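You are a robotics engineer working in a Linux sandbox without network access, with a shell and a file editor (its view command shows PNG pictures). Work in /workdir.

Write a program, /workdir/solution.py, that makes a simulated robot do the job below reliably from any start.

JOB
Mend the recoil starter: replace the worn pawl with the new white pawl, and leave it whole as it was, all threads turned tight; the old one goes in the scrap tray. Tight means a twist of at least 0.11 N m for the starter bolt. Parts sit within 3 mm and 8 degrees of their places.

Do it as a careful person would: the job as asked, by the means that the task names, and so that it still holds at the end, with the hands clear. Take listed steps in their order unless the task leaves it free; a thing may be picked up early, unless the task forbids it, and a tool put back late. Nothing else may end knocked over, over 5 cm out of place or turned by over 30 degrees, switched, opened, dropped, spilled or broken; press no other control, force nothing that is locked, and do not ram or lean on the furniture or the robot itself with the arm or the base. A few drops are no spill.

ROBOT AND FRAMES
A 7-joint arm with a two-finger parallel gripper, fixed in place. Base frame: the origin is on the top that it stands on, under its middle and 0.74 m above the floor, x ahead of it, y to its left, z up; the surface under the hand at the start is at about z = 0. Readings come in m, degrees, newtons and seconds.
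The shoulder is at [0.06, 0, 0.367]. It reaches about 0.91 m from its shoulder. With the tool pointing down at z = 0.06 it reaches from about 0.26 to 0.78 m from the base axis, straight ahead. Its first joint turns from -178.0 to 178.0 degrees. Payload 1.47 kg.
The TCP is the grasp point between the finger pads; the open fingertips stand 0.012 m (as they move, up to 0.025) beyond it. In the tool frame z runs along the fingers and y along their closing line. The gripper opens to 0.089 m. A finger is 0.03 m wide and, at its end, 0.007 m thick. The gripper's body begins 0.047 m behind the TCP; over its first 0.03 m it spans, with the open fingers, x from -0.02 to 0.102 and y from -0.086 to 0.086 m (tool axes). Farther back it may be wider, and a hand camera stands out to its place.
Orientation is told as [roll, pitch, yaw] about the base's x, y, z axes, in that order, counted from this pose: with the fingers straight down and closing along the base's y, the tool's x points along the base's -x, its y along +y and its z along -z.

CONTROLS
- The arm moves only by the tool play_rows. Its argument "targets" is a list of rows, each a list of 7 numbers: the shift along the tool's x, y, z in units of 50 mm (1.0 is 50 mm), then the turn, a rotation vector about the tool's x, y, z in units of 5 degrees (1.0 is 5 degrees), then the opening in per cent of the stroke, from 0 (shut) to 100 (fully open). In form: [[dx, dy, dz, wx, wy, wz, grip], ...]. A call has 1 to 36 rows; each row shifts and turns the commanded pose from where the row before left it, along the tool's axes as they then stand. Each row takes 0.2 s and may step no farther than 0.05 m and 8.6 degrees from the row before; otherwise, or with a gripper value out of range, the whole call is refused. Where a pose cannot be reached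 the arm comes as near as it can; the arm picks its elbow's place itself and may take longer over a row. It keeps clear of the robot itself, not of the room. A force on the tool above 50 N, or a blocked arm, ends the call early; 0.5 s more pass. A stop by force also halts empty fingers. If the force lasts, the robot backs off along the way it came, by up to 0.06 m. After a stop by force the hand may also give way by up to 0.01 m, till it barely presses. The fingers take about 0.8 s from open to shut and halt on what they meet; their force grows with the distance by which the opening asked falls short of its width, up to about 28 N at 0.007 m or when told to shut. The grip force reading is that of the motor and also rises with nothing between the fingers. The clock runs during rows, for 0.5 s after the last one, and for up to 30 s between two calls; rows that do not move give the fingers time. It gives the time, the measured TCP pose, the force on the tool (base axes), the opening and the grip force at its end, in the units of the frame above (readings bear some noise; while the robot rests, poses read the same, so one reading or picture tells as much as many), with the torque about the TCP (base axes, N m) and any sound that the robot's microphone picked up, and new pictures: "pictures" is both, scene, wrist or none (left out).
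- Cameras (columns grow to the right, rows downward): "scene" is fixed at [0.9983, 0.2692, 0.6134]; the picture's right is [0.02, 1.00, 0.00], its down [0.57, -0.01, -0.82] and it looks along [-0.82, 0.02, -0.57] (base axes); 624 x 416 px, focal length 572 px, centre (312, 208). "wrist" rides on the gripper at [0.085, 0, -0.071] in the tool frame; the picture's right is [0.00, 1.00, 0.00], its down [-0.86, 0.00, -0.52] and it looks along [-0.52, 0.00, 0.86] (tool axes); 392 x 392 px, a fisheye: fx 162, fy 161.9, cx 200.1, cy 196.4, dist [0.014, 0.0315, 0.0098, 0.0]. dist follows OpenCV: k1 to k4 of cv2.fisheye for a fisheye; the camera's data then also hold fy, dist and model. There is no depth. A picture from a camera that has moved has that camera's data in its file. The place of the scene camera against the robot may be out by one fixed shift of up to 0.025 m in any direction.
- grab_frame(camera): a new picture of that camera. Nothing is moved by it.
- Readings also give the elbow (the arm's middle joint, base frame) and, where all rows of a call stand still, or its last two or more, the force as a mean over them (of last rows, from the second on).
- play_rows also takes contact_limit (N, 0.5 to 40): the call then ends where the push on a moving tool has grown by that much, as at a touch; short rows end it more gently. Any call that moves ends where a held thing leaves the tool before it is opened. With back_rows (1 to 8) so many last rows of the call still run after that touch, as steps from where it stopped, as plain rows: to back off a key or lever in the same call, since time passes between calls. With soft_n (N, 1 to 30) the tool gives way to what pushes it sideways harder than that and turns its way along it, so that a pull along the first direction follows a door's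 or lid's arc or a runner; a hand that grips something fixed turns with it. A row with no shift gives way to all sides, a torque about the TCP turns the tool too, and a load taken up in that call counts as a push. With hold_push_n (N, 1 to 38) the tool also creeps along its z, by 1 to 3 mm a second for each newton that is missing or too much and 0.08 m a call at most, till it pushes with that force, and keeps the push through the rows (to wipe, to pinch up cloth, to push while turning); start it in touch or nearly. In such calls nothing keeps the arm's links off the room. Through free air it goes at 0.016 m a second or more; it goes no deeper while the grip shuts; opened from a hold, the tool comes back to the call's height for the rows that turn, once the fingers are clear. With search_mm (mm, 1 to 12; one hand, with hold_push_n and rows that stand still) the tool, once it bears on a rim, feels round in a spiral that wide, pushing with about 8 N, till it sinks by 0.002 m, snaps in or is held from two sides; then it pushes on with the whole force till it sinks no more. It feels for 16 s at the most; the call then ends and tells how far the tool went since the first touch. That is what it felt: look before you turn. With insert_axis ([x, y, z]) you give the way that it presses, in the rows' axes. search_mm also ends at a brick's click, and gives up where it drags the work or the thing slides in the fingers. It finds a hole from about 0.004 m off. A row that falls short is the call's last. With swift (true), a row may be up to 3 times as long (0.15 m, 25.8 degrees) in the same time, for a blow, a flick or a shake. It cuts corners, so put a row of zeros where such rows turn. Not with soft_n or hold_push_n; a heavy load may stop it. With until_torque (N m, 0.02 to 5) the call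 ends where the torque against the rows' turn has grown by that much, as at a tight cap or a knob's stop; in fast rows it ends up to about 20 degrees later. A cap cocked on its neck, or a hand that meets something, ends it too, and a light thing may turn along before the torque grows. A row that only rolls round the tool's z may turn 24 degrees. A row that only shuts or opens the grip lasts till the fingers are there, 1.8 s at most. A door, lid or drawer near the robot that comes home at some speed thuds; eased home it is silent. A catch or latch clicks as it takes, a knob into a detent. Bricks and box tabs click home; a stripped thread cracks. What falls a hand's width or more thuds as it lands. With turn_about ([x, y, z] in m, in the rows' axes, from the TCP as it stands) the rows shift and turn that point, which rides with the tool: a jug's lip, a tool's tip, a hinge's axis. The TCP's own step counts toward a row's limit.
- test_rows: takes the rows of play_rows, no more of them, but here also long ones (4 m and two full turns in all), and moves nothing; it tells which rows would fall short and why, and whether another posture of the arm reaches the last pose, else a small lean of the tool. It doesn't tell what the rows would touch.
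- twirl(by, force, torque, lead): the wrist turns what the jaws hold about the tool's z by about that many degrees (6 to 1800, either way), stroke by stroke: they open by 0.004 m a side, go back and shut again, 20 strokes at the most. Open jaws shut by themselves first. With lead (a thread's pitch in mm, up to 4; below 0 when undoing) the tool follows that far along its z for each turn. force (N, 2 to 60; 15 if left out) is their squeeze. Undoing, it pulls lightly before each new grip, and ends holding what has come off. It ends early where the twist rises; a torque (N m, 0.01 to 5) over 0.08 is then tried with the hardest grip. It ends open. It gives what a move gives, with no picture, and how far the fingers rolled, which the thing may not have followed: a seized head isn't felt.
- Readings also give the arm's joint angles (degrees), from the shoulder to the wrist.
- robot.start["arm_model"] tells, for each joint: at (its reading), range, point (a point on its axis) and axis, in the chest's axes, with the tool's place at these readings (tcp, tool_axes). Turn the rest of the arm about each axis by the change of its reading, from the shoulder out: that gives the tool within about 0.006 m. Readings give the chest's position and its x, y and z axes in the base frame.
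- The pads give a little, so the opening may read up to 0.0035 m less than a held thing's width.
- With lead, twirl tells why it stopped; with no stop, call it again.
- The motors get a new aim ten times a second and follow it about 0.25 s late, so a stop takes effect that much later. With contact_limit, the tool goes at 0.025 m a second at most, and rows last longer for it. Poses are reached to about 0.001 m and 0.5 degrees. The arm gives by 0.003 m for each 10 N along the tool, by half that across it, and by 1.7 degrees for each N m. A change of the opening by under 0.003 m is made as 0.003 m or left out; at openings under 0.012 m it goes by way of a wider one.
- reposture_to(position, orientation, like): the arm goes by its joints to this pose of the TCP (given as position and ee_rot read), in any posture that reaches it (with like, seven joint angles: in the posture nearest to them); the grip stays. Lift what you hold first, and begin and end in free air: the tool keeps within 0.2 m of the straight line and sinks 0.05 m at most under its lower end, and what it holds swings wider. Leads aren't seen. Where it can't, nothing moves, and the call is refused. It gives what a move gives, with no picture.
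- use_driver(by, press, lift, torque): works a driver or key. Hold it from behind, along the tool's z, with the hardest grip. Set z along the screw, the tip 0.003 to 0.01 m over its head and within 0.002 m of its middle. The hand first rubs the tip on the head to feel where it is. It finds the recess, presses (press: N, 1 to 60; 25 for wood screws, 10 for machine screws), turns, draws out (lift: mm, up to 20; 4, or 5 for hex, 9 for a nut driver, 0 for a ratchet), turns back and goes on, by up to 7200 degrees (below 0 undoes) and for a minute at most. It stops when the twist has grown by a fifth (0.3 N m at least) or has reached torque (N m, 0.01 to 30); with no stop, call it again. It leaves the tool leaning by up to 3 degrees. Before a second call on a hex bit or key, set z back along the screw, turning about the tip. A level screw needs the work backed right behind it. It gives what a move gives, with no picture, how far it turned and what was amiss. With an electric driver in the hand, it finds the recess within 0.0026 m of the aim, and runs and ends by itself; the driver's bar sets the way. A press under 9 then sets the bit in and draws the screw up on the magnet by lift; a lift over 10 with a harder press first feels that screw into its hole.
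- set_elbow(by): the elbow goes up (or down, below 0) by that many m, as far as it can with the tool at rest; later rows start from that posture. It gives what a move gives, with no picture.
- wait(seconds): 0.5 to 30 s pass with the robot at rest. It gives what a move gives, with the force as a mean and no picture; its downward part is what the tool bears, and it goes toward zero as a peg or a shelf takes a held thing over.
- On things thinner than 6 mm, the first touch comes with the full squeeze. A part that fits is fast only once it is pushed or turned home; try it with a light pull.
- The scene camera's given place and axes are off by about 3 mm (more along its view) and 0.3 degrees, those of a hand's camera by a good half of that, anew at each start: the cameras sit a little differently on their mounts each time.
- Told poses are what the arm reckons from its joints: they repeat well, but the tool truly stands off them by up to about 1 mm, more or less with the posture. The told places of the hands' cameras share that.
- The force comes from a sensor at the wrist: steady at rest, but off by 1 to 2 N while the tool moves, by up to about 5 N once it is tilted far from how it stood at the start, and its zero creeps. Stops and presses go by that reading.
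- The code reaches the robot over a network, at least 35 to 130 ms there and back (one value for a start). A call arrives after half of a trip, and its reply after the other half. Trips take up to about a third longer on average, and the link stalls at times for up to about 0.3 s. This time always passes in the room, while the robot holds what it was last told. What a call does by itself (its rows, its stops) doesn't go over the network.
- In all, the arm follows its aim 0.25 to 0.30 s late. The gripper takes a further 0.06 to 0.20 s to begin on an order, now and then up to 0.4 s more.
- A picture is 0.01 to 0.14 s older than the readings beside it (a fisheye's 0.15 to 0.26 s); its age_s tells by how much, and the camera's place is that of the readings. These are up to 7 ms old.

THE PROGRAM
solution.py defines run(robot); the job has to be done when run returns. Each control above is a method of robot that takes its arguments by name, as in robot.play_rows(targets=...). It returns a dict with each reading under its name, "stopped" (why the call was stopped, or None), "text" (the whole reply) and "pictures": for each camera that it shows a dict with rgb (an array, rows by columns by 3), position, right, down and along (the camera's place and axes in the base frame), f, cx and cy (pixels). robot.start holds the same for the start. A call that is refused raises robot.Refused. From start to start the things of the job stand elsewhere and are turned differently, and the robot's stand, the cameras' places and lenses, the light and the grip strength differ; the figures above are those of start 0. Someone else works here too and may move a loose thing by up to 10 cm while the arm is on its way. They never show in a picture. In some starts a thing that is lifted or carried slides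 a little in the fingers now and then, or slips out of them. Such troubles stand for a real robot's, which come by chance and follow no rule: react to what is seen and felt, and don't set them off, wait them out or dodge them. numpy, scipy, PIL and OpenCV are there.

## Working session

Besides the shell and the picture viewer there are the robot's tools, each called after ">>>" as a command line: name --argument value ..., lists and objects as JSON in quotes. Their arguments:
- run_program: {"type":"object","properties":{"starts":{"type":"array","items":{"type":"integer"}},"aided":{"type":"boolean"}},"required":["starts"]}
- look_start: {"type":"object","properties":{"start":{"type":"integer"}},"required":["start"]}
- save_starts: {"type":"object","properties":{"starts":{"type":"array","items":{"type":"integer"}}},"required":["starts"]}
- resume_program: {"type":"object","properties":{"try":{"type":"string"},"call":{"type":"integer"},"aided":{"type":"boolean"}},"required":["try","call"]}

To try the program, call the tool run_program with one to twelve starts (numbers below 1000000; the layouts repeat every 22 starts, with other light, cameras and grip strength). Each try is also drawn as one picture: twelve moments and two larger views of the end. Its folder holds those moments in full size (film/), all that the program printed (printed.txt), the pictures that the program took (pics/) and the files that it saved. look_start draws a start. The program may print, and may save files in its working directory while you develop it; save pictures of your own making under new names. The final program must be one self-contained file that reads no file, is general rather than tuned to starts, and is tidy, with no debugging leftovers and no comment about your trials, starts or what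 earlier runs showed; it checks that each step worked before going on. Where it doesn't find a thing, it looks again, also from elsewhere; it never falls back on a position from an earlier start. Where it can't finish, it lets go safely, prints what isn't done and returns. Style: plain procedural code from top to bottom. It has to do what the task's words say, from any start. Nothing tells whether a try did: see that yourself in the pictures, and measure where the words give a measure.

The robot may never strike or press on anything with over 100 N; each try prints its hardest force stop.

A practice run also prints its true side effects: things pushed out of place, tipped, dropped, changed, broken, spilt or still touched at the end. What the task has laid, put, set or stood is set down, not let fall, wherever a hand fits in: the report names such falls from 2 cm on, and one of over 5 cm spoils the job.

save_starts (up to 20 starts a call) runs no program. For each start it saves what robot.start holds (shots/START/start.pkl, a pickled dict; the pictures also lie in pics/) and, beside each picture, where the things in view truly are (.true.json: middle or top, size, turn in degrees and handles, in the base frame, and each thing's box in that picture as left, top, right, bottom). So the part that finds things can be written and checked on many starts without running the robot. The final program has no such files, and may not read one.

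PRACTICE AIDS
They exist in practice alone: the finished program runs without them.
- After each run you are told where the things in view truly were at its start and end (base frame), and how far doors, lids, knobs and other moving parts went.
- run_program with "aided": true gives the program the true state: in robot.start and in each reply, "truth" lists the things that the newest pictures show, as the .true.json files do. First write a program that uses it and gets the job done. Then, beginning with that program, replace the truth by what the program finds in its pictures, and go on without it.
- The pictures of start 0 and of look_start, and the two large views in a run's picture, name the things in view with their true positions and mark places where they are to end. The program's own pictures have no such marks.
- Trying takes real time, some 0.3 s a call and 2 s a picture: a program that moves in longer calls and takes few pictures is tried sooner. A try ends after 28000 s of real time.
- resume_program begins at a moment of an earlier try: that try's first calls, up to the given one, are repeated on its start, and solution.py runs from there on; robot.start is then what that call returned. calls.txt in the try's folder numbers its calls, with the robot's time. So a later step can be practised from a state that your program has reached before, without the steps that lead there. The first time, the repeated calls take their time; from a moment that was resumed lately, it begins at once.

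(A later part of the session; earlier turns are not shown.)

```bash
cd /workdir && cat src/p4*.py
```

```text
# ---------------------------------------------------------------- taking and putting

def low_grip(place, heading, lean, width):
    """The pose that shuts the fingers on something at `place`, their lowest corner at its height."""
    side = -1 if lean >= 0 else 1
    ahead = -side * np.interp(abs(lean), [0, 20, 45, 65], [-FINGER_HALF, -0.006, 0, 0.0035])
    return pose_for(place + ahead * toward(heading), [side * FINGER_HALF, 0, tip_reach(width)], heading, lean)


def lowest_tip(place, axes, width):
    """Height of the lowest corner of the fingers."""
    return place[2] + tip_reach(width) * axes[2, 2] - FINGER_HALF * abs(axes[2, 0])


def top_grip(name, pose, heading, lean=0.0):
    """The pose of the hand that holds the bolt, the washer or the plate along its axis."""
    width, tips = GRIPS[name]
    return pose_for(pose[:3], [0, 0, tips + tip_reach(width)], heading, lean)


def come_down(job, name, grip):
    """Bring the open fingers down on both sides of a thing."""
    if np.linalg.norm(grip[:2] - job["aim"][:2]) > 0.001:
        go(job, np.r_[grip[:2], job["aim"][2], grip[3:]])
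    if go(job, grip, step=WARY, contact_limit=4) and job["place"][2] > grip[2] + 0.002:
        raise Trouble(f"the fingers do not come down beside the {name}")


def shut_on(job, name, pose, width):
    """Shut the fingers, check that the thing is between them, and note how it sits in the hand.

    A standing bolt that feels as thin as its shank stands on its head.
    """
    set_opening(job, 0)
    if width == BOLT_FLATS and abs(job["width"] - BOLT_THICK) < 0.002:
        pose = pose + [0, 0, 0, 0, 180]
    elif abs(job["width"] - width) > (0.009 if width == BOLT_FLATS else 0.0028):
        raise Trouble(f"the {name} is not in the fingers")
    point = (pose[:3] - job["place"]) @ job["axes"]
    point[1] *= abs(point[1]) > 0.003
    job["things"].pop(name, None)
    job["seated"].discard(name)
    job["held"] = [name, point, job["axes"].T @ thing_axes(pose)]
    job["held width"] = job["width"]
    job["turned"][name] = job["turned"].get(name, 0) - pose_now(job)[3]


def take(job, name, pose, grip, width):
    """From just above: come down, shut and lift.  At the very bench, or beside the thin washer, touch ground first and ease off."""
    axes = hand_axes(*grip[3:])
    tips = lowest_tip(grip, axes, width)
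    aloft = tips > 0.002
    if aloft and name != "washer":
        come_down(job, name, grip)
    else:
        met = go(job, raised(grip, -0.005), step=FEEL, contact_limit=3)
        ground = lowest_tip(job["place"], job["axes"], job["width"])
        if not (met or aloft) or ground > 0.003 + aloft * tips:
            raise Trouble(f"the fingers do not come down beside the {name}")
        pose = raised(pose, 0 if aloft else ground)
        go(job, raised(pose_now(job), 0.001 + (tip_reach(job["width"]) - tip_reach(width)) * axes[2, 2]))
    shut_on(job, name, pose, width)
    lift(job, 0.015)


def fetch(job, name, grip, width):
    """Go and take a loose thing."""
    set_opening(job, width + 0.012)
    travel(job, raised(grip, 0.035))
    take(job, name, job["things"][name], grip, width)


def lift(job, height):
    """Raise the held thing.  A mere jolt is no reason to give up; a lasting pull is."""
    top = raised(pose_now(job), height)
    if go(job, top, step=0.005, contact_limit=5) and job["force"][2] > -3:
        go(job, top, step=FEEL)
    if job["force"][2] <= -3:
        raise Trouble(f"the {job['held'][0]} does not come away")


def carrying(job, place, heading, lean=0.0):
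    """The pose that brings the held thing's origin to a place."""
    return pose_for(place[:3], job["held"][1], heading, lean)


def held_pose(job):
    _, point, axes = job["held"]
    axes = job["axes"] @ axes
    return np.r_[job["place"] + job["axes"] @ point, np.degrees(np.arctan2(-axes[0, 1], axes[1, 1])),
                 np.degrees(np.arctan2(axes[2, 0], axes[2, 2]))]


def upright_lean(job):
    """The lean of the hand at which the held thing stands upright."""
    axis = job["held"][2][:, 2]
    return np.degrees(np.arctan2(axis[0], -axis[2]))


def part_with(job):
    """Note where the held thing is left, and how far the hand has turned it in all."""
    name = job["held"][0]
    job["things"][name], job["held"] = held_pose(job), None
    job["turned"][name] += pose_now(job)[3]


def let_go(job, rise=0.025, spare=0.012):
    """Open a little and rise."""
    part_with(job)
    set_opening(job, job["width"] + spare)
    go(job, raised(pose_now(job), rise), step=0.01)


def set_down(job, pose):
    """Lower the held thing till it touches, about at that pose of the hand, and let it go."""
    travel(job, raised(pose, 0.02 - min(lowest_tip(pose, hand_axes(*pose[3:]), job["width"]), 0)))
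    if not feel_down(job, 0.04):
        raise Trouble(f"nothing bears the {job['held'][0]}")
    let_go(job)


def park(job):
    """Set the held thing down on free bench near the starter."""
    name, starter, lean = job["held"][0], job["things"]["starter"], upright_lean(job)
    if name in LYING:
        lean = LOW_LEAN if name == "bolt" and abs(wrap(lean, 180)) < 50 else 0
    elif name == "washer":
        lean = np.clip(wrap(lean, 180), -30, 45)
    radius = max(abs(np.vstack(shape_of(name)[0])).max(), 0.02)
    places = [place for place in free_places(job, radius + 0.016, 0.016)
              if np.linalg.norm(place - job["stations"][-1][0]) > radius + 0.07]
    if not places:
        raise Trouble(f"there is no room for the {name}")
    poses = np.array([carrying(job, at_height(place, LYING.get(name, 0)), bearing(place) + facing, lean)
                      for place in places for facing in (0, -90, 90)])
    extra = (5 * np.linalg.norm(poses[:, :2] - starter[:2], axis=1) + 0.3 * edge_risk(job, poses)
             + 10 * np.maximum(stretch(poses) - 0.6, 0))
    set_down(job, poses[easiest(job, poses, job["width"] + 0.03, extra=extra)])
    job["things"][name][2] = LYING.get(name, 0)


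def fit_in(job, mouth, depth):
    """Lower the held thing by `depth` from the pose `mouth` into its place; peck round about while it stands on the rim."""
    for count in range(36):
        offset = 0.00036 * np.sqrt(count) * toward(180 + 137.5 * count) * [1 + count / 36, 1, 0]
        above = raised(mouth, 0.004) + np.r_[turn("z", mouth[3]) @ offset, 0, 0]
        if count:
            above[2] = max(above[2], job["place"][2] + 0.002)
            go(job, np.r_[job["aim"][:2], above[2:]], above, step=0.005, rest=1)
        else:
            go(job, np.r_[above[:2], job["aim"][2], above[3:]], above, step=WARY, contact_limit=4)
        feel_down(job, job["aim"][2] - mouth[2] + depth + 0.003)
        if job["place"][2] < mouth[2] - min(0.6 * depth, depth - 0.0027):
            return
    raise Trouble(f"the {job['held'][0]} does not go into its place")


# ---------------------------------------------------------------- parts that lie about

def pinches(place, headings, width, dislike):
    """Grips at a place, also leaning or with the fingers' edges: (pose of the hand, width, how much less it is liked)."""
    ways = [(lean, 0) for lean in (0, -15, 15, -28, 28, 40)] + [(0, shift) for shift in (-0.012, -0.006, 0.006, 0.012)]
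    return [(low_grip(place + shift * toward(heading), heading, lean, width), width, dislike + abs(lean) / 30 + 100 * abs(shift))
            for lean, shift in ways for heading in headings]


def pawl_grips(pawl, length):
    """Ways to take a lying pawl from above: by its ends, by its sides or by its peg."""
    peg_up, foot = pawl[4] == 180, pawl[:3] - (LYING["pawl"] - 0.002 * (pawl[2] > 0.009)) * UP
    ends = pinches(foot, pawl[3] + np.array([0, 180]), length, 2.0)
    sides = pinches(foot + (-0.004 if peg_up else 0.009) * toward(pawl[3] + 90), pawl[3] + np.array([90, 270]), PAWL_WIDTH, 0.0)
    peg = pinches(placed(pawl, PEG_END * [1, 1, 0.5]), pawl[3] + np.arange(0, 360, 30), 2 * PEG_RADIUS, 1.5)
    return ends + (sides + peg if peg_up else sides[:2])


def bolt_grips(bolt):
    """Ways to take a lying bolt from above: by its head, its shank, its flange or its ends."""
    holds = [(0.005, -FINGER_HALF, BOLT_FLATS, 0.0), (-0.004, FINGER_HALF, BOLT_THICK, 3.0), (0.001, 0, BOLT_FLANGE, 4.0)]
    across = [(low_grip(placed(bolt, along * UP) - 0.005 * UP + shift * toward(bolt[3]), bolt[3] + facing, 0, width), width,
               dislike + 3 * (facing == 0 and bolt[4] > 88))
              for along, shift, width, dislike in holds for facing in (0, 180)]
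    middle = placed(bolt, (BOLT_HEAD - BOLT_SHANK) / 2 * UP) - 0.005 * UP
    return across + pinches(middle, bolt[3] + np.array([90, 270]), BOLT_HEAD + BOLT_SHANK + 0.001, 3.0)


def washer_grips(washer):
    """Ways to take a washer across its level diameter.

    A leaning hand gets the corners of its fingers into a narrow place; their very edges will do for a washer that stands on end.
    """
    middle, tilt, grips = placed(washer, WASHER_THICK / 2 * UP), abs(wrap(washer[4], 180)), []
    ways = [(lean, 0) for lean in (0, 15, 28, 40)] + [(0, shift) for shift in (0.007, 0.011, 0.014)]
    for lean, shift in ways + [(-lean, -shift) for lean, shift in ways[1:]]:
        foot = at_height(middle, max(middle[2] - WASHER_THICK / 2 - 0.00006 * abs(lean), 0))
        dislike = abs(lean) / 40 + (shift / 0.007) ** 2 * (2.5 - tilt / 45)
        grips += [(low_grip(foot + shift * toward(washer[3] + facing), washer[3] + facing, lean, WASHER_WIDTH), WASHER_WIDTH,
                   dislike + tilt * abs(np.sin(np.radians(facing))) / 4) for facing in range(0, 360, 15)]
    return grips


def loose_grips(name, pose):
    """Ways to take a loose part from above: (pose of the hand, width, how much less it is liked)."""
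    if "pawl" in name:
        return pawl_grips(pose, WORN_LENGTH if name == "worn pawl" else PAWL_LENGTH)
    if name == "washer":
        return washer_grips(pose)
    if name == "bolt" and not upright(pose):
        return bolt_grips(pose)
    ways = [(pose[3] + facing, share * pose[4] * np.cos(np.radians(facing)),
             abs(pose[4]) * (abs(np.sin(np.radians(facing))) / 2 + (1 - share) / 5))
            for facing in range(0, 360, 15) for share in (1, 0.5)]
    width, tips = GRIPS[name]
    along = [(top_grip(name, pose[:3] + shift * hand_axes(heading, lean)[:, 0], heading, lean), width, dislike + 400 * abs(shift))
             for heading, lean, dislike in ways for shift in (0, -0.006, 0.006, -0.012, 0.012)]
    return along + pinches(pose[:3] + tips * UP, bearing(pose) + np.array([0, -30, 30]), width, 5 + abs(pose[4]))


def pick_up(job, name, ends_of=lambda grip: [(grip, 0.0)]):
    """Take a loose part with the clearest grip; one that has failed is liked less.

    `ends_of` lists the poses in which a grip may end, and how much less each is liked.  Gives the best of them.
    """
    ways = [(grip, end, width, dislike + more)
            for grip, width, dislike in loose_grips(name, job["things"][name]) for end, more in ends_of(grip)]
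    grips, ends, widths, extra = (np.array(column) for column in zip(*ways))
    for tried in job["tried"]:
        extra += 8 * (np.linalg.norm((grips - tried)[:, :3], axis=1) < 0.005) * (abs(wrap(grips[:, 3] - tried[3], 180)) < 20)
    best = easiest(job, raised(np.stack([grips, ends], 1), 0.003), widths + 0.012, (name,), extra)
    job["tried"].append(grips[best])
    fetch(job, name, grips[best], widths[best])
    job["tried"].pop()
    return ends[best]


def choose_station(job, name):
    """A free place for a lying part, and a heading along which the hand can lie low behind it.

    Each use makes a station a little less liked, so that the tries do not all fail at the same one.
    """
    def dislike(place, heading):
        return (edge_risk(job, place)[0] + 2 * np.linalg.norm(place[:2] - things["starter"][:2])
                + 0.6 * sum(np.linalg.norm(place - used) < 0.05 for used, _ in job["stations"])
                - 3 * at_station(things[name], place, heading))

    things, plane = job["things"], job["leaflet"]
    bolt = disc(BOLT_FLANGE / 2, 0.04, at=placed(things["block"], BLOCK_HOLE))
    planned = dict(job, fixed=np.vstack([job["fixed"], bolt]), things={key: things[key] for key in things if key != name})
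    options = [(place, heading) for place in free_places(planned, 0.04, 0.024) if 0.28 < stretch(place) < 0.66
               for side in (-1, 1) for heading in bearing(place) + side * np.arange(45, 136, 15)
               if (place - 0.35 * toward(heading)) @ plane[:3] + plane[3] < -0.05]
    if not options:
        raise Trouble(f"there is no room to turn the {name} over")
    plans = [[low_grip(place + shift * toward(heading), heading, lean, PAWL_LENGTH)
              for shift, lean in ((-0.012, LOW_LEAN), (0.012, 0))] for place, heading in options]
    job["stations"].append(options[easiest(planned, plans, PAWL_LENGTH + 0.04, extra=[dislike(*option) for option in options])])


def at_station(pose, place, heading):
    return np.linalg.norm(pose[:2] - place[:2]) < 0.018 and abs(wrap(pose[3] - heading)) < 12


def flat_grip(pawl):
    """The grip on a lying pawl with the hand lying low: by its middle to roll it, or by its top to fit it."""
    return low_grip(at_height(pawl, 0) - PAWL_THICK / 2 * (pawl[4] == 90) * toward(pawl[3]), pawl[3], LOW_LEAN, PAWL_LENGTH)


def bring_to_station(job, name, tip=0.0):
    """Lay a part down at the station, turned its way as far as the arm can, and tipped by that much."""
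    def ends_of(grip):
        point, more = (pose[:3] - grip[:3]) @ hand_axes(*grip[3:]), tip * np.cos(np.radians(grip[3] - pose[3]))
        return [(pose_for(place, point, grip[3] + heading - pose[3] + off, grip[4] + lean), abs(off) / 6 + 4 * (lean != more))
                for off in (0, -60, 60, -120, 120) for lean in {more, 0}]

    pose, place, heading = job["things"][name], at_height(job["stations"][-1][0], LYING[name]), job["stations"][-1][1]
    end = pick_up(job, name, ends_of)
    set_down(job, carrying(job, place, *end[3:]))


def lay_pawl_ready(job):
    """Get the new pawl to lie where the hand can take it with the peg pointing ahead."""
    for count in range(9):
        pose = find(job, "pawl", job["things"]["pawl"][3] if "pawl" in job["things"] else None)
        if count == 0:
            choose_station(job, "pawl")
        place, heading = job["stations"][-1]
        if not at_station(pose, place, heading):
            bring_to_station(job, "pawl")
        elif pose[4] != 90:
            fetch(job, "pawl", flat_grip(pose), PAWL_LENGTH)
            set_down(job, carrying(job, at_height(place, 0.008), heading))
        else:
            return
    raise Trouble("the pawl does not come to lie right")


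def retake_bolt(job):
    """Take a fallen bolt by its head; one that lies is first brought to where the hand can get behind it."""
    for _ in range(5):
        pose = job["things"]["bolt"]
        if upright(pose):
            return pick_up(job, "bolt")
        choose_station(job, "bolt")
        if at_station(pose, *job["stations"][-1]) and pose[4] < 88:
            pose[2], pose[4] = LYING["bolt"], BOLT_LIES
            return fetch(job, "bolt", top_grip("bolt", pose, pose[3], LOW_LEAN), BOLT_FLATS)
        bring_to_station(job, "bolt", BOLT_LIES - pose[4])
        locate(job, "bolt")
    raise Trouble("the bolt does not come to lie right")


def in_seat(job, name, pose):
    """Whether a part sits in its place; a pawl may yet be swung about its peg."""
    point = PEG_END if "pawl" in name else np.zeros(3)
    off = placed(pose, point) - placed(seat(job, name), point)
    play_room = THREAD + 0.004 if name == "bolt" else 0.003
    return np.hypot(*off[:2]) < 0.0028 and -0.004 < off[2] < play_room and abs(wrap(pose[4])) < 6


def in_tray(job, pose):
    tray = job["things"]["tray"]
    return np.all(abs((pose[:3] - tray[:3]) @ thing_axes(tray)) < [0.065, 0.045, 0.022])
```

```bash
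cd /workdir && cat src/p5*.py
```

```text
# ---------------------------------------------------------------- the bolt

def flats_heading(bolt, facing):
    """The heading nearest to `facing` at which the fingers meet two flats of the bolt."""
    return facing + wrap(bolt[3] + 30 - facing, 60)


def touch_bolt(job, facing):
    """The pose of the bolt in the post, its height felt with the shut fingers.  They end open, just over its head."""
    def bolt_by():
        return seat(job, "bolt") + [0, 0, 0, job["flats"], 0]

    set_opening(job, 0)
    heading = flats_heading(bolt_by(), bearing(bolt_by()[:3]) + facing)
    hover(job, "starter", lambda: raised(top_grip("bolt", bolt_by(), heading), 0.03))
    bolt = bolt_by()
    if not go(job, top_grip("bolt", bolt, heading), step=FEEL, contact_limit=3):
        raise Trouble("the bolt is not in the post")
    bolt[2] = max(bolt[2], job["place"][2] - tip_reach(0) - BOLT_HEAD)
    go(job, raised(pose_now(job), 0.005))
    set_opening(job, 0.028)
    return bolt


def regrip(job, bolt, facing):
    """Let go of the bolt, roll the hand back for the next stroke and shut on the head again."""
    set_opening(job, 0.028)
    grip = top_grip("bolt", bolt, flats_heading(bolt, bearing(bolt[:3]) + facing))
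    back = wrap(pose_now(job)[3] - bearing(bolt[:3])) - wrap(grip[3] - bearing(bolt[:3]))
    if abs(back) > 1:
        spin(job, back, pace=24)
    if abs(job["place"][2] - job["aim"][2]) > 0.0009:
        job["aim"] = at_height(job["aim"], job["place"][2])
    if np.linalg.norm(job["aim"] - grip[:3]) > 0.0005:
        go(job, grip, step=FEEL, contact_limit=4)
    set_opening(job, 0)
    if abs(job["width"] - BOLT_FLATS) > 0.003:
        raise Trouble("the bolt is not in the fingers")


def stroke(job, bolt, angle, **options):
    """Turn the held bolt clockwise, following its thread.  Updates `bolt`; returns why it stopped early, or None."""
    start, home = pose_now(job)[3], seat(job, "bolt")
    stopped = spin(job, angle, PITCH * angle / 360, **options)
    turned = angle / 2 + wrap(start - pose_now(job)[3] - angle / 2)
    bolt[2:4] = max(bolt[2] - PITCH * turned / 360, home[2]), pose_now(job)[3] + 30
    job["flats"] = bolt[3] - home[3]
    return stopped


def unscrew_bolt(job):
    """Turn the bolt out, stroke by stroke, till a light pull meets no resistance."""
    bolt = touch_bolt(job, -SWING / 2)
    for count in range(18):
        regrip(job, bolt, -SWING / 2)
        if count == 0:
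            bear_down(job, PRESS)
            stroke(job, bolt, -120, pace=6)
            bear_down(job, 0)
        elif stroke(job, bolt, -SWING, push=PRESS / 2):
            raise Trouble("the bolt does not turn")
        if bolt[2] > seat(job, "bolt")[2] + THREAD:
            bolt[2], grip = seat(job, "bolt")[2] + THREAD, pose_now(job)
            if not go(job, raised(grip, 0.005), step=0.0007, contact_limit=2.5) and job["force"][2] > -2:
                bolt[:3] = job["place"] - (GRIPS["bolt"][1] + tip_reach(BOLT_FLATS)) * UP
                shut_on(job, "bolt", bolt, BOLT_FLATS)
                lift(job, 0.015)
                return
            go(job, grip, step=0.0007)
    raise Trouble("the bolt does not come free")


def stand_bolt(job):
    """Stand the bolt in the hole of the block, out of the post or from wherever it fell."""
    def mouth_by(stance):
        return carrying(job, placed(things["block"], BLOCK_HOLE) + BOLT_SHANK * UP, *stance)

    things = job["things"]
    if job["bolt stands"]:
        return
    if "bolt" in job["seated"]:
        unscrew_bolt(job)
    else:
        retake_bolt(job)
    if abs(upright_lean(job)) > 90:
        raise Trouble("the bolt is upside down")
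    ways = stances(things["block"][:3], [upright_lean(job)])
    stance = ways[easiest(job, [raised(mouth_by(way), -HOLE_DEPTH) for way in ways], 0.03, ("block",))]
    hover(job, "block", lambda: raised(mouth_by(stance), 0.025))
    fit_in(job, mouth_by(stance), HOLE_DEPTH)
    let_go(job)
    job["bolt stands"] = True


def insert_bolt(job):
    """Take the bolt from the block and stand it in the post."""
    def bolt_by():
        return np.r_[placed(things["block"], BLOCK_HOLE) + (BOLT_SHANK - HOLE_DEPTH) * UP, heading + 30, 0]

    def mouth_by():
        return carrying(job, raised(things["starter"], POST_TOP + BOLT_SHANK), bearing(things["starter"][:3]) + SWING / 2)

    if "bolt" in job["seated"]:
        return
    stand_bolt(job)
    things = job["things"]
    grips = [top_grip("bolt", things["bolt"], things["bolt"][3] + angle) for angle in range(30, 360, 60)]
    heading = grips[easiest(job, grips, 0.03, ("block", "bolt"))][3]
    set_opening(job, 0.03)
    hover(job, "block", lambda: raised(top_grip("bolt", bolt_by(), heading), 0.04))
    job["bolt stands"] = False
    take(job, "bolt", bolt_by(), top_grip("bolt", bolt_by(), heading), BOLT_FLATS)
    hover(job, "starter", lambda: raised(mouth_by(), 0.015))
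    fit_in(job, mouth_by(), 0.013)
    let_go(job)
    job["flats"] = things.pop("bolt")[3] - things["starter"][3]
    job["seated"].add("bolt")


def nip_up(job, bolt, no_twist):
    """Turn the held bolt on in small steps, pushing so that the starter stays put.  Gives the most twist that lasted.

    It ends early where the corners of the head force the fingers apart.
    """
    twists, most = [0.0], 0.0
    while most < TWIST and len(twists) < 8 and job["width"] < BOLT_FLATS + 0.001:
        bear_down(job, PRESS)
        stroke(job, bolt, 4, pace=2)
        twists.append(job["reply"]["moment"][2] - no_twist)
        most = max(most, np.mean(twists[-2:]))
    lag = 30 - np.degrees(np.arccos(min(job["width"] / BOLT_FLATS * np.cos(np.radians(30)), 1)))
    stroke(job, bolt, -3, pace=2)
    bolt[3] += max(lag - 3, 0)
    bear_down(job, 0)
    return most


def tighten_bolt(job):
    """Turn the bolt in till it bears, nip it up, and feel that its head is down."""
    bolt = touch_bolt(job, SWING / 2)
    no_twist, twists = job["robot"].wait(seconds=1)["moment"][2], [0.0, 0.0]
    for _ in range(20):
        regrip(job, bolt, SWING / 2)
        near = bolt[2] < seat(job, "bolt")[2] + 0.003
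        if stroke(job, bolt, SWING, pace=8 if near else 15, push=PRESS / 2, until_torque=0.06):
            twists = sorted(twists + [nip_up(job, bolt, no_twist)])
        if twists[-1] >= TWIST or twists[-2] >= LEAST_TWIST:
            set_opening(job, 0.028)
            go(job, raised(pose_now(job), 0.025))
            if touch_bolt(job, 0)[2] > seat(job, "bolt")[2] + 0.0022:
                raise Trouble("the bolt is tight but stands too high")
            print(f"The bolt is tightened to {twists[-1]:.2f} N m.")
            return
    raise Trouble("the bolt does not come tight")


# ---------------------------------------------------------------- the washer and the plate

def take_off(job, name):
    """Lift the washer or the plate off the post and lay it on the bench."""
    def grip_by():
        home = seat(job, name)
        return top_grip(name, home, bearing(home) + wrap(home[3] - bearing(home), FACETS[name]))

    if name in job["seated"]:
        set_opening(job, GRIPS[name][0] + 0.014)
        hover(job, "starter", lambda: raised(grip_by(), 0.035))
        come_down(job, name, grip_by())
        shut_on(job, name, seat(job, name), GRIPS[name][0])
        lift(job, POST_TOP - SEATS[name] + 0.006)
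        park(job)


def see_seated(job, name):
    """Look whether the part that was just let go sits in its place.  Gives its pose."""
    picture = look_down_on(job, job["things"]["starter"], height=0.19)
    hover(job, "starter", lambda: pose_now(job))
    pose, share = fit_shape([picture], name, seat(job, name), FREE[name])
    if share < 0.75 * SURE[name][1] or not in_seat(job, name, pose):
        raise Trouble(f"the {name} does not sit in its place")
    job["things"].pop(name, None)
    job["seated"].add(name)
    return pose


def put_back(job, name):
    """Take the plate or the washer from the bench and lay it over the post, turned as it was."""
    def grip_by():
        return top_grip(name, things[name], heading)

    def mouth_by():
        return carrying(job, raised(things["starter"], POST_TOP), -job["turned"][name])

    if name in job["seated"]:
        return
    things, width = job["things"], GRIPS[name][0]
    ends = things["starter"][3] + np.arange(0, 360, FACETS[name])
    plans = [[top_grip(name, things[name], end + job["turned"][name]), raised(top_grip(name, seat(job, name), end), 0.03)]
             for end in ends]
    heading = plans[easiest(job, plans, width + 0.014, (name,), abs(wrap(ends - bearing(things["starter"]))) / 60)][0][3]
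    set_opening(job, width + 0.014)
    pose = hover(job, name, lambda: raised(grip_by(), 0.05))
    take(job, name, pose, grip_by(), width)
    hover(job, "starter", lambda: raised(mouth_by(), 0.02))
    fit_in(job, mouth_by(), POST_TOP - SEATS[name])
    let_go(job, 0.04)
    see_seated(job, name)


# ---------------------------------------------------------------- the pawls

def side_grip(pawl):
    """The grip on a pawl in the reel: by its sides near the tip, clear of the post."""
    return pose_for(placed(pawl, [-0.0003, 0.0135, -0.0027]), [0, 0, tip_reach(PAWL_WIDTH)],
                    bearing(pawl[:3]) + wrap(pawl[3] + 91.5 - bearing(pawl[:3]), 180))


def tell_worn(job):
    """See on which side of the reel the brown pawl sits."""
    picture = look_down_on(job, job["things"]["starter"], height=0.18)
    hover(job, "starter", lambda: pose_now(job))
    spots = np.array([placed(seat(job, name), [(0, y, PAWL_THICK / 2) for y in (-0.012, -0.006, 0, 0.006)])
                      for name in ("worn pawl", "good pawl")])
    brown = np.median(tinted(np.log(sample(picture, picture["rgb"], spots) + 8), "worn pawl"), 1)
    if abs(brown[0] - brown[1]) < 0.25:
        raise Trouble("the worn pawl cannot be told from the good one")
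    job["side"] += 180 * int(np.argmax(brown))


def scrap_pawl(job):
    """Draw the worn pawl out and set it down in the tray."""
    name, things = "worn pawl", job["things"]
    tray = find(job, "tray")
    if name in job["seated"]:
        set_opening(job, PAWL_WIDTH + 0.009)
        hover(job, "starter", lambda: raised(side_grip(seat(job, name)), 0.045))
        take(job, name, seat(job, name), side_grip(seat(job, name)), PAWL_WIDTH)
    elif not in_tray(job, things[name]):
        pick_up(job, name)
    if job["held"]:
        poses = np.array([carrying(job, at_height(tray, 0.02), *way) for way in stances(tray[:3], (0, 15, -15, 30, -30, 45))])
        set_down(job, poses[easiest(job, poses, job["width"] + 0.014, extra=abs(poses[:, 4]) / 30)])
        find(job, "tray")
        if not in_tray(job, things[name] * [1, 1, 0, 1, 1]):
            raise Trouble("the worn pawl is not in the tray")


def swing_home(job, name, pose):
    """Swing a pawl about its peg till it lies as it should."""
    off = wrap(seat(job, name)[3] - pose[3])
    if abs(off) > 4:
        grip, peg = side_grip(pose), placed(pose, PEG_END)
        set_opening(job, PAWL_WIDTH + 0.009)
        travel(job, raised(grip, 0.035))
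        come_down(job, name, grip)
        set_opening(job, 0)
        arc = [np.r_[peg + turn("z", part) @ (grip[:3] - peg), grip[3] + part, 0] for part in np.linspace(0, off, 5)]
        go(job, *arc, swing=3, contact_limit=3)
        set_opening(job, PAWL_WIDTH + 0.009)
        go(job, raised(pose_now(job), 0.04), step=0.01)
        if abs(wrap(seat(job, name)[3] - see_seated(job, name)[3])) > 6:
            raise Trouble(f"the {name} lies askew")


def fit_pawl(job):
    """Take the new pawl by its top and put its peg into the empty hole of the reel."""
    def mouth_by():
        home = seat(job, "pawl")
        return carrying(job, raised(home, -PEG_END[2] - PAWL_THICK / 2), home[3], LOW_LEAN - 90)

    if "pawl" not in job["seated"]:
        lay_pawl_ready(job)
        fetch(job, "pawl", flat_grip(job["things"]["pawl"]), PAWL_LENGTH)
        hover(job, "starter", lambda: raised(mouth_by(), 0.035))
        fit_in(job, mouth_by(), lowest_tip(mouth_by(), job["axes"], PAWL_LENGTH) - REEL_TOP)
        let_go(job, 0.04, 0.008)
    swing_home(job, "pawl", see_seated(job, "pawl"))


def cover_pawls(job):
    """See that both white pawls lie as they should, then put the plate back over them."""
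    if "plate" not in job["seated"]:
        for _ in range(2):
            job["side"] += 180
            swing_home(job, "pawl", see_seated(job, "pawl"))
        put_back(job, "plate")
```

```bash
cd /workdir && cat src/p6*.py
```

```text
# ---------------------------------------------------------------- the whole job

def gather(job, name):
    """Find a part that got away, and bring it to where the next try can take it."""
    set_opening(job, STROKE)
    pose = locate(job, name)
    job["seated"].discard(name)
    if np.linalg.norm(pose[:2] - job["things"]["starter"][:2]) < 2 * HANDLE_OUT:
        hover(job, "starter", lambda: pose_now(job))
    aloft = pose[2] > LYING.get(name, 0) + 0.003 + 0.005 * (name in LYING) or in_tray(job, pose)
    room = np.linalg.norm(obstacles(job, (name,))[:, :2] - pose[:2], axis=1).min()
    awkward = name in FACETS and (room < 0.034 or not 0.22 < stretch(pose) < 0.69)
    if in_seat(job, name, pose):
        job["seated"].add(name)
        del job["things"][name]
        if "pawl" in name:
            swing_home(job, name, pose)
    elif name == "bolt" or (name == "worn pawl" and aloft):
        return
    elif aloft or awkward:
        pick_up(job, name)
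        park(job)
    else:
        find(job, name)


def free_hand(job):
    """Set down whatever the fingers still hold, open them and rise clear."""
    if holding(job):
        try:
            lift(job, 0.02)
            park(job)
        except Trouble:
            if holding(job):
                feel_down(job, job["aim"][2])
    if job["held"]:
        part_with(job)
    if job["opening"] == 0:
        set_opening(job, job["width"] + 0.008)
    clear = raised(pose_now(job), np.clip(0.14 - job["aim"][2], 0, 0.06))
    try:
        go(job, clear, step=0.005, contact_limit=8)
    except Trouble:
        go(job, eased(clear), step=WARY, contact_limit=4)


def attempt(job, part, step, *arguments):
    """Do a step; when it goes wrong, free the hand, see to the part and try again.  True once it has worked."""
    for count in range(10):
        try:
            if count:
                free_hand(job)
                if part and (part not in job["seated"] or count % 2 == 0):
                    gather(job, part)
            step(job, *arguments)
            return True
        except (Trouble, job["robot"].Refused, ValueError) as trouble:
            print(f"Trying again: {trouble}")
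    return False


def run(robot):
    job = begin(robot)
    steps = [("find the things", None, survey),
             ("lay the new pawl ready", "pawl", lay_pawl_ready),
             ("take the bolt out", "bolt", stand_bolt),
             ("take the washer off", "washer", take_off, "washer"),
             ("take the plate off", "plate", take_off, "plate"),
             ("tell the pawls apart", None, tell_worn),
             ("scrap the worn pawl", "worn pawl", scrap_pawl),
             ("fit the new pawl", "pawl", fit_pawl),
             ("put the plate back", "plate", cover_pawls),
             ("put the washer back", "washer", put_back, "washer"),
             ("put the bolt in", "bolt", insert_bolt),
             ("tighten the bolt", None, tighten_bolt)]
    while steps and attempt(job, *steps[0][1:]):
        steps.pop(0)
    attempt(job, None, free_hand)
    print("Not done: " + ", ".join(step[0] for step in steps) if steps else "The starter is mended.")
```

```bash
cd /workdir && grep -n "^def " src/p2_vision.py && sed -n '/^def high_points/,$p' src/p2_vision.py && cat dev/e20.py && cat mk.sh ck
```

```text
5:def remounted(picture, mount):
12:def project(picture, points):
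24:def sample(picture, image, points):
30:def tinted(colours, name):
34:def clear_view(picture, place, axes, width):
51:def hand_picture(job):
57:def scene_picture(job):
63:def level_grid(middle, half, cell):
69:def from_above(picture, grid):
74:def mosaic(pictures, grid):
85:def disc(radius, *heights, at=(0, 0)):
90:def slab(outline, *heights):
94:def box(half_x, half_y, *heights):
98:def shape_of(name):
118:def thing_axes(pose):
122:def placed(pose, points):
126:def upright(pose):
130:def silhouette(picture, name, pose):
160:def find_edges(picture, image, uv, normals, reach):
177:def contrast(pictures, name, pose):
188:def fit_shape(pictures, name, pose, free=(0, 1, 3), reaches=(5, 3, 2, 2)):
226:def marks(pictures, name, middle, half, z=0.0):
261:def starter_turn(pictures, middle):
278:def bare_bench(pictures, grid, starter):
301:def rays(picture, pixels):
308:def high_points(pictures):
337:def on_plane(points, lean):
348:def leaflet_face(points, starter):
358:def leaning_board(face, back, grid, bare):
369:def on_grid(grid, values, places):
374:def guesses(pictures, name, pose, fallen):
390:def best_fit(pictures, name, found, fallen=False):
def high_points(pictures):
    """Points above the bench, from corners followed through three neighbouring hand pictures."""
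    greys = [cv2.cvtColor(picture["rgb"], cv2.COLOR_RGB2GRAY) for picture in pictures]
    greys = [cv2.addWeighted(grey, 1.5, cv2.GaussianBlur(grey, (0, 0), 12), -1.5, 128) for grey in greys]
    clear = cv2.erode(pictures[0]["clear"], np.ones((9, 9)))
    found = []
    for first, picture in enumerate(pictures):
        corners = cv2.goodFeaturesToTrack(greys[first], 900, 0.005, 4, mask=clear)[:, 0]
        sight = rays(picture, corners)
        for distance in (0.16, 0.22, 0.3, 0.5):
            lines, good = [], True
            for other, grey in zip(pictures, greys):
                guess = np.float32(project(other, picture["eye"] + distance * sight))
                pixels, ok, error = cv2.calcOpticalFlowPyrLK(greys[first], grey, corners, guess, winSize=(11, 11),
                                                             maxLevel=1, flags=cv2.OPTFLOW_USE_INITIAL_FLOW)
                good &= (ok[:, 0] > 0) & (error[:, 0] < 14) & (ndimage.map_coordinates(clear, pixels.T[::-1], order=0) > 0)
                lines.append(rays(other, pixels))
            across = np.eye(3) - np.einsum("vni,vnj->vnij", lines, lines)
            eyes = np.array([other["eye"] for other in pictures])
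            points = np.linalg.solve(across.sum(0) + 1e-9 * np.eye(3),
                                     np.einsum("vnij,vj->ni", across, eyes)[..., None])[..., 0]
            miss = np.linalg.norm(unit(points - eyes[:, None]) - lines, axis=-1).max(0)
            found.append(points[good & (miss < 0.003) & (points[:, 2] > 0.025)
                                & (np.linalg.norm(points - eyes[0], axis=1) < 0.7)])
    points = np.vstack(found)
    points = points[np.unique(np.round(points / 0.012), axis=0, return_index=True)[1]]
    return points[np.sum(np.linalg.norm(points[:, None] - points, axis=-1) < 0.035, 1) > 4]


def on_plane(points, lean):
    """The plane leaning back by `lean` that holds the most points: the way it leans, and which points."""
    backs = toward(np.arange(0.0, 360.0))
    if len(points) == 0:
        return backs[0], np.zeros(0, bool)
    depths = (backs * np.cos(np.radians(lean)) - UP * np.sin(np.radians(lean))) @ points.T
    on = abs(depths[:, None] - depths[:, ::3, None]) < 0.007
    best = np.unravel_index(np.argmax(on.sum(-1)), on.shape[:2])
    return backs[best[0]], on[best]


def leaflet_face(points, starter):
    """Those of the high points that lie on the leaflet, not on the wall behind it, and the way it leans."""
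    points = points[np.linalg.norm(points[:, :2] - starter[:2], axis=1) > RIM_OUTER]
    back, wall = on_plane(points, 0)
    if wall.sum() > 15 and points[wall, 2].std() > 0.025:
        points = points[abs((points - points[wall].mean(0)) @ back) > 0.015]
    back, face = on_plane(points, LEAFLET_LEAN)
    return points[face], back


def leaning_board(face, back, grid, bare):
    """The leaflet, filled in from the points on its face: its points, and the upright plane through its foot."""
    across, slope = np.cross(UP, back), UP + np.tan(np.radians(LEAFLET_LEAN)) * back
    foot = face.mean(0) - face[:, 2].mean() * slope
    steps = np.arange(-0.45, 0.451, 0.01)
    covered = ndimage.label(on_grid(grid, bare, foot + 0.015 * back + steps[:, None] * across) == 0)[0]
    steps = steps[covered == covered[len(steps) // 2]]
    board = [foot + step * across + z * slope for step in steps for z in np.arange(0, 0.28, 0.025)]
    return np.array(board), np.r_[back, -back @ foot]


def on_grid(grid, values, places):
    cells = (np.atleast_2d(places)[..., :2] - grid[0, 0, :2]) / (grid[0, 1, 0] - grid[0, 0, 0])
    return ndimage.map_coordinates(np.float32(values), [cells[..., 1], cells[..., 0]], order=0)


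def guesses(pictures, name, pose, fallen):
    """The poses that a mark may stand for.  A fallen part may lie in more ways."""
    if name == "starter":
        return [np.r_[pose[:3], starter_turn(pictures, pose), 0]]
    if name == "bolt":
        lying = [pose + np.r_[0.006 * toward(heading) - 0.005 * fallen * UP, heading, 85] for heading in range(0, 360, 30)]
        return lying + [pose] * fallen
    if "pawl" in name:
        turns = [(flip, roll) for flip in (0, 180) for roll in (0, 90, 180, 270)]
    elif name in FACETS:
        turns = [(0, 0)] + [(heading, 20) for heading in range(0, 360, 60)] * fallen
    else:
        turns = [(flip, 0) for flip in range(0, ALIKE[name], 90)]
    return [pose + [0, 0, 0, heading, roll] for heading, roll in turns]


def best_fit(pictures, name, found, fallen=False):
    """The pose that fits best among those that the marks stand for, and its share."""
    def free(guess):
        tips_freely = name in FACETS or (name == "bolt" and not upright(guess))
        return range(4 + tips_freely) if fallen else FREE[name]

    fits = [fit_shape(pictures, name, guess, free(guess)) for _, pose in found for guess in guesses(pictures, name, pose, fallen)]
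    return max(fits, key=lambda fit: fit[1], default=(None, 0.0))

# washer drop drill
def where(job):
    for cam in ('wrist', 'scene'):
        for t in job['robot'].grab_frame(camera=cam).get('truth') or []:
            if t['name'] == 'brake washer': return np.linalg.norm(t['centre'][:2] - job['things']['starter'][:2]), t['centre'][2], t['tilt']
    return 9, 9, 9
def _run(robot):
    job = begin(robot); rng = job['robot'].rng
    attempt(job, None, survey); find(job, 'pawl'); choose_station(job, 'pawl'); attempt(job, 'pawl', lay_pawl_ready); attempt(job, 'bolt', stand_bolt)
    things, out = job['things'], []
    for k in range(10):
        calls = [0]
        def drill(job):
            calls[0] += 1
            if calls[0] == 1:
                name = 'washer'; grip_by = lambda: top_grip(name, seat(job, name), bearing(seat(job, name)))
                set_opening(job, .047); hover(job, "starter", lambda: raised(grip_by(), 0.035)); come_down(job, name, grip_by())
                shut_on(job, name, seat(job, name), WASHER_WIDTH); lift(job, .026)
                r, a, low = rng.uniform(.005, .07) if k % 3 == 2 else rng.uniform(.083, .095), rng.uniform(0, 360), rng.random() < .5
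                d, v = toward(a), .01 if low else .02
                p = pose_now(job); p[:3] += d * (r + 1.7 * v); go(job, p, rest=2)
                if low: p[2] += (.04 if r > .075 else .057 if r > .045 else .07) - .083; go(job, p, step=.005)
                step = -d * v @ job['axes'] / .05
                job['robot'].play_rows(targets=[[*step, 0, 0, 0, 0], [*step, 0, 0, 0, 50], [0, 0, -.4, 0, 0, 0, 50]])
                note(job, job['robot'].wait(seconds=5)); job['aim'] = job['place']; part_with(job); job['opening'] = .0445
                go(job, np.r_[job['aim'][:2], .17, pose_now(job)[3:]])
                say('DROP low %d r %.3f ->' % (low, r), '%.3f z %.3f tilt %d' % where(job))
                raise Trouble('dropped')
            put_back(job, 'washer')
        n0 = NP[0]; ok = attempt(job, 'washer', drill)
        say('END', ok, NP[0] - n0 - 1, '%.3f z %.3f tilt %d' % where(job)); out.append(NP[0] - n0 - 1)
        if not ok: break
    _print(out)
NP = [0]
def print(*a, **k):
    if k: return _print(*a, **k)
    say('PRINT', *a); NP[0] += 1
    if 'not to be seen' in a[0]:
        NP.append(0)
        if len(NP) > 3: raise KeyError('lost')
#!/bin/bash
cd /workdir; cat src/p*.py dev/dbg0.py "$@" > solution.py; python3 -m pyflakes solution.py 2>/dev/null || python3 -c "import ast;ast.parse(open('solution.py').read())"
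#!/bin/sh
python3 /workdir/dev/smoke.py
```

```bash
cd /workdir && ls runs | tail -30 && ls shots | head -80 | tr '\n' ' ' && cat start0/pics/000_scene.json | head -40; ls start0 start0/pics
```

```text
064_start118
064_start119
064_start120
065_start121
065_start122
065_start123
065_start124
065_start125
065_start126
065_start127
065_start128
065_start129
065_start130
065_start131
066_start128
067_start2105
067_start2107
067_start2108
067_start2114
067_start2119
067_start2123
068_start2205
068_start2208
068_start2211
068_start2213
068_start2219
069_start2233
069_start2237
069_start2241
069_start2243
0 1 10 1000 1001 1002 1003 1004 1005 1006 1007 1008 1009 1010 1012 1013 1014 1015 1016 1017 1018 1019 1020 1021 1022 1023 1024 1025 1026 1027 1028 1029 1030 1031 1032 1033 1034 1035 1036 1037 1038 1039 1040 1041 1042 1043 1044 1045 1046 1047 1048 1049 1050 1051 1052 1053 1054 1055 1056 1057 1058 1059 1060 1061 1062 1063 1064 1065 1066 1067 1068 1069 1070 1071 1072 1073 1074 1075 1076 1077 {"position": [0.9983, 0.2692, 0.6134], "right": [0.0208, 0.9998, 0.0], "down": [0.5696, -0.0119, -0.8218], "along": [-0.8217, 0.0171, -0.5697], "f": 571.5, "cx": 312.0, "cy": 208.0, "age_s": 0.053}start0:
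pics

start0/pics:
000_scene.json
000_scene.png
000_wrist.json
000_wrist.png
```

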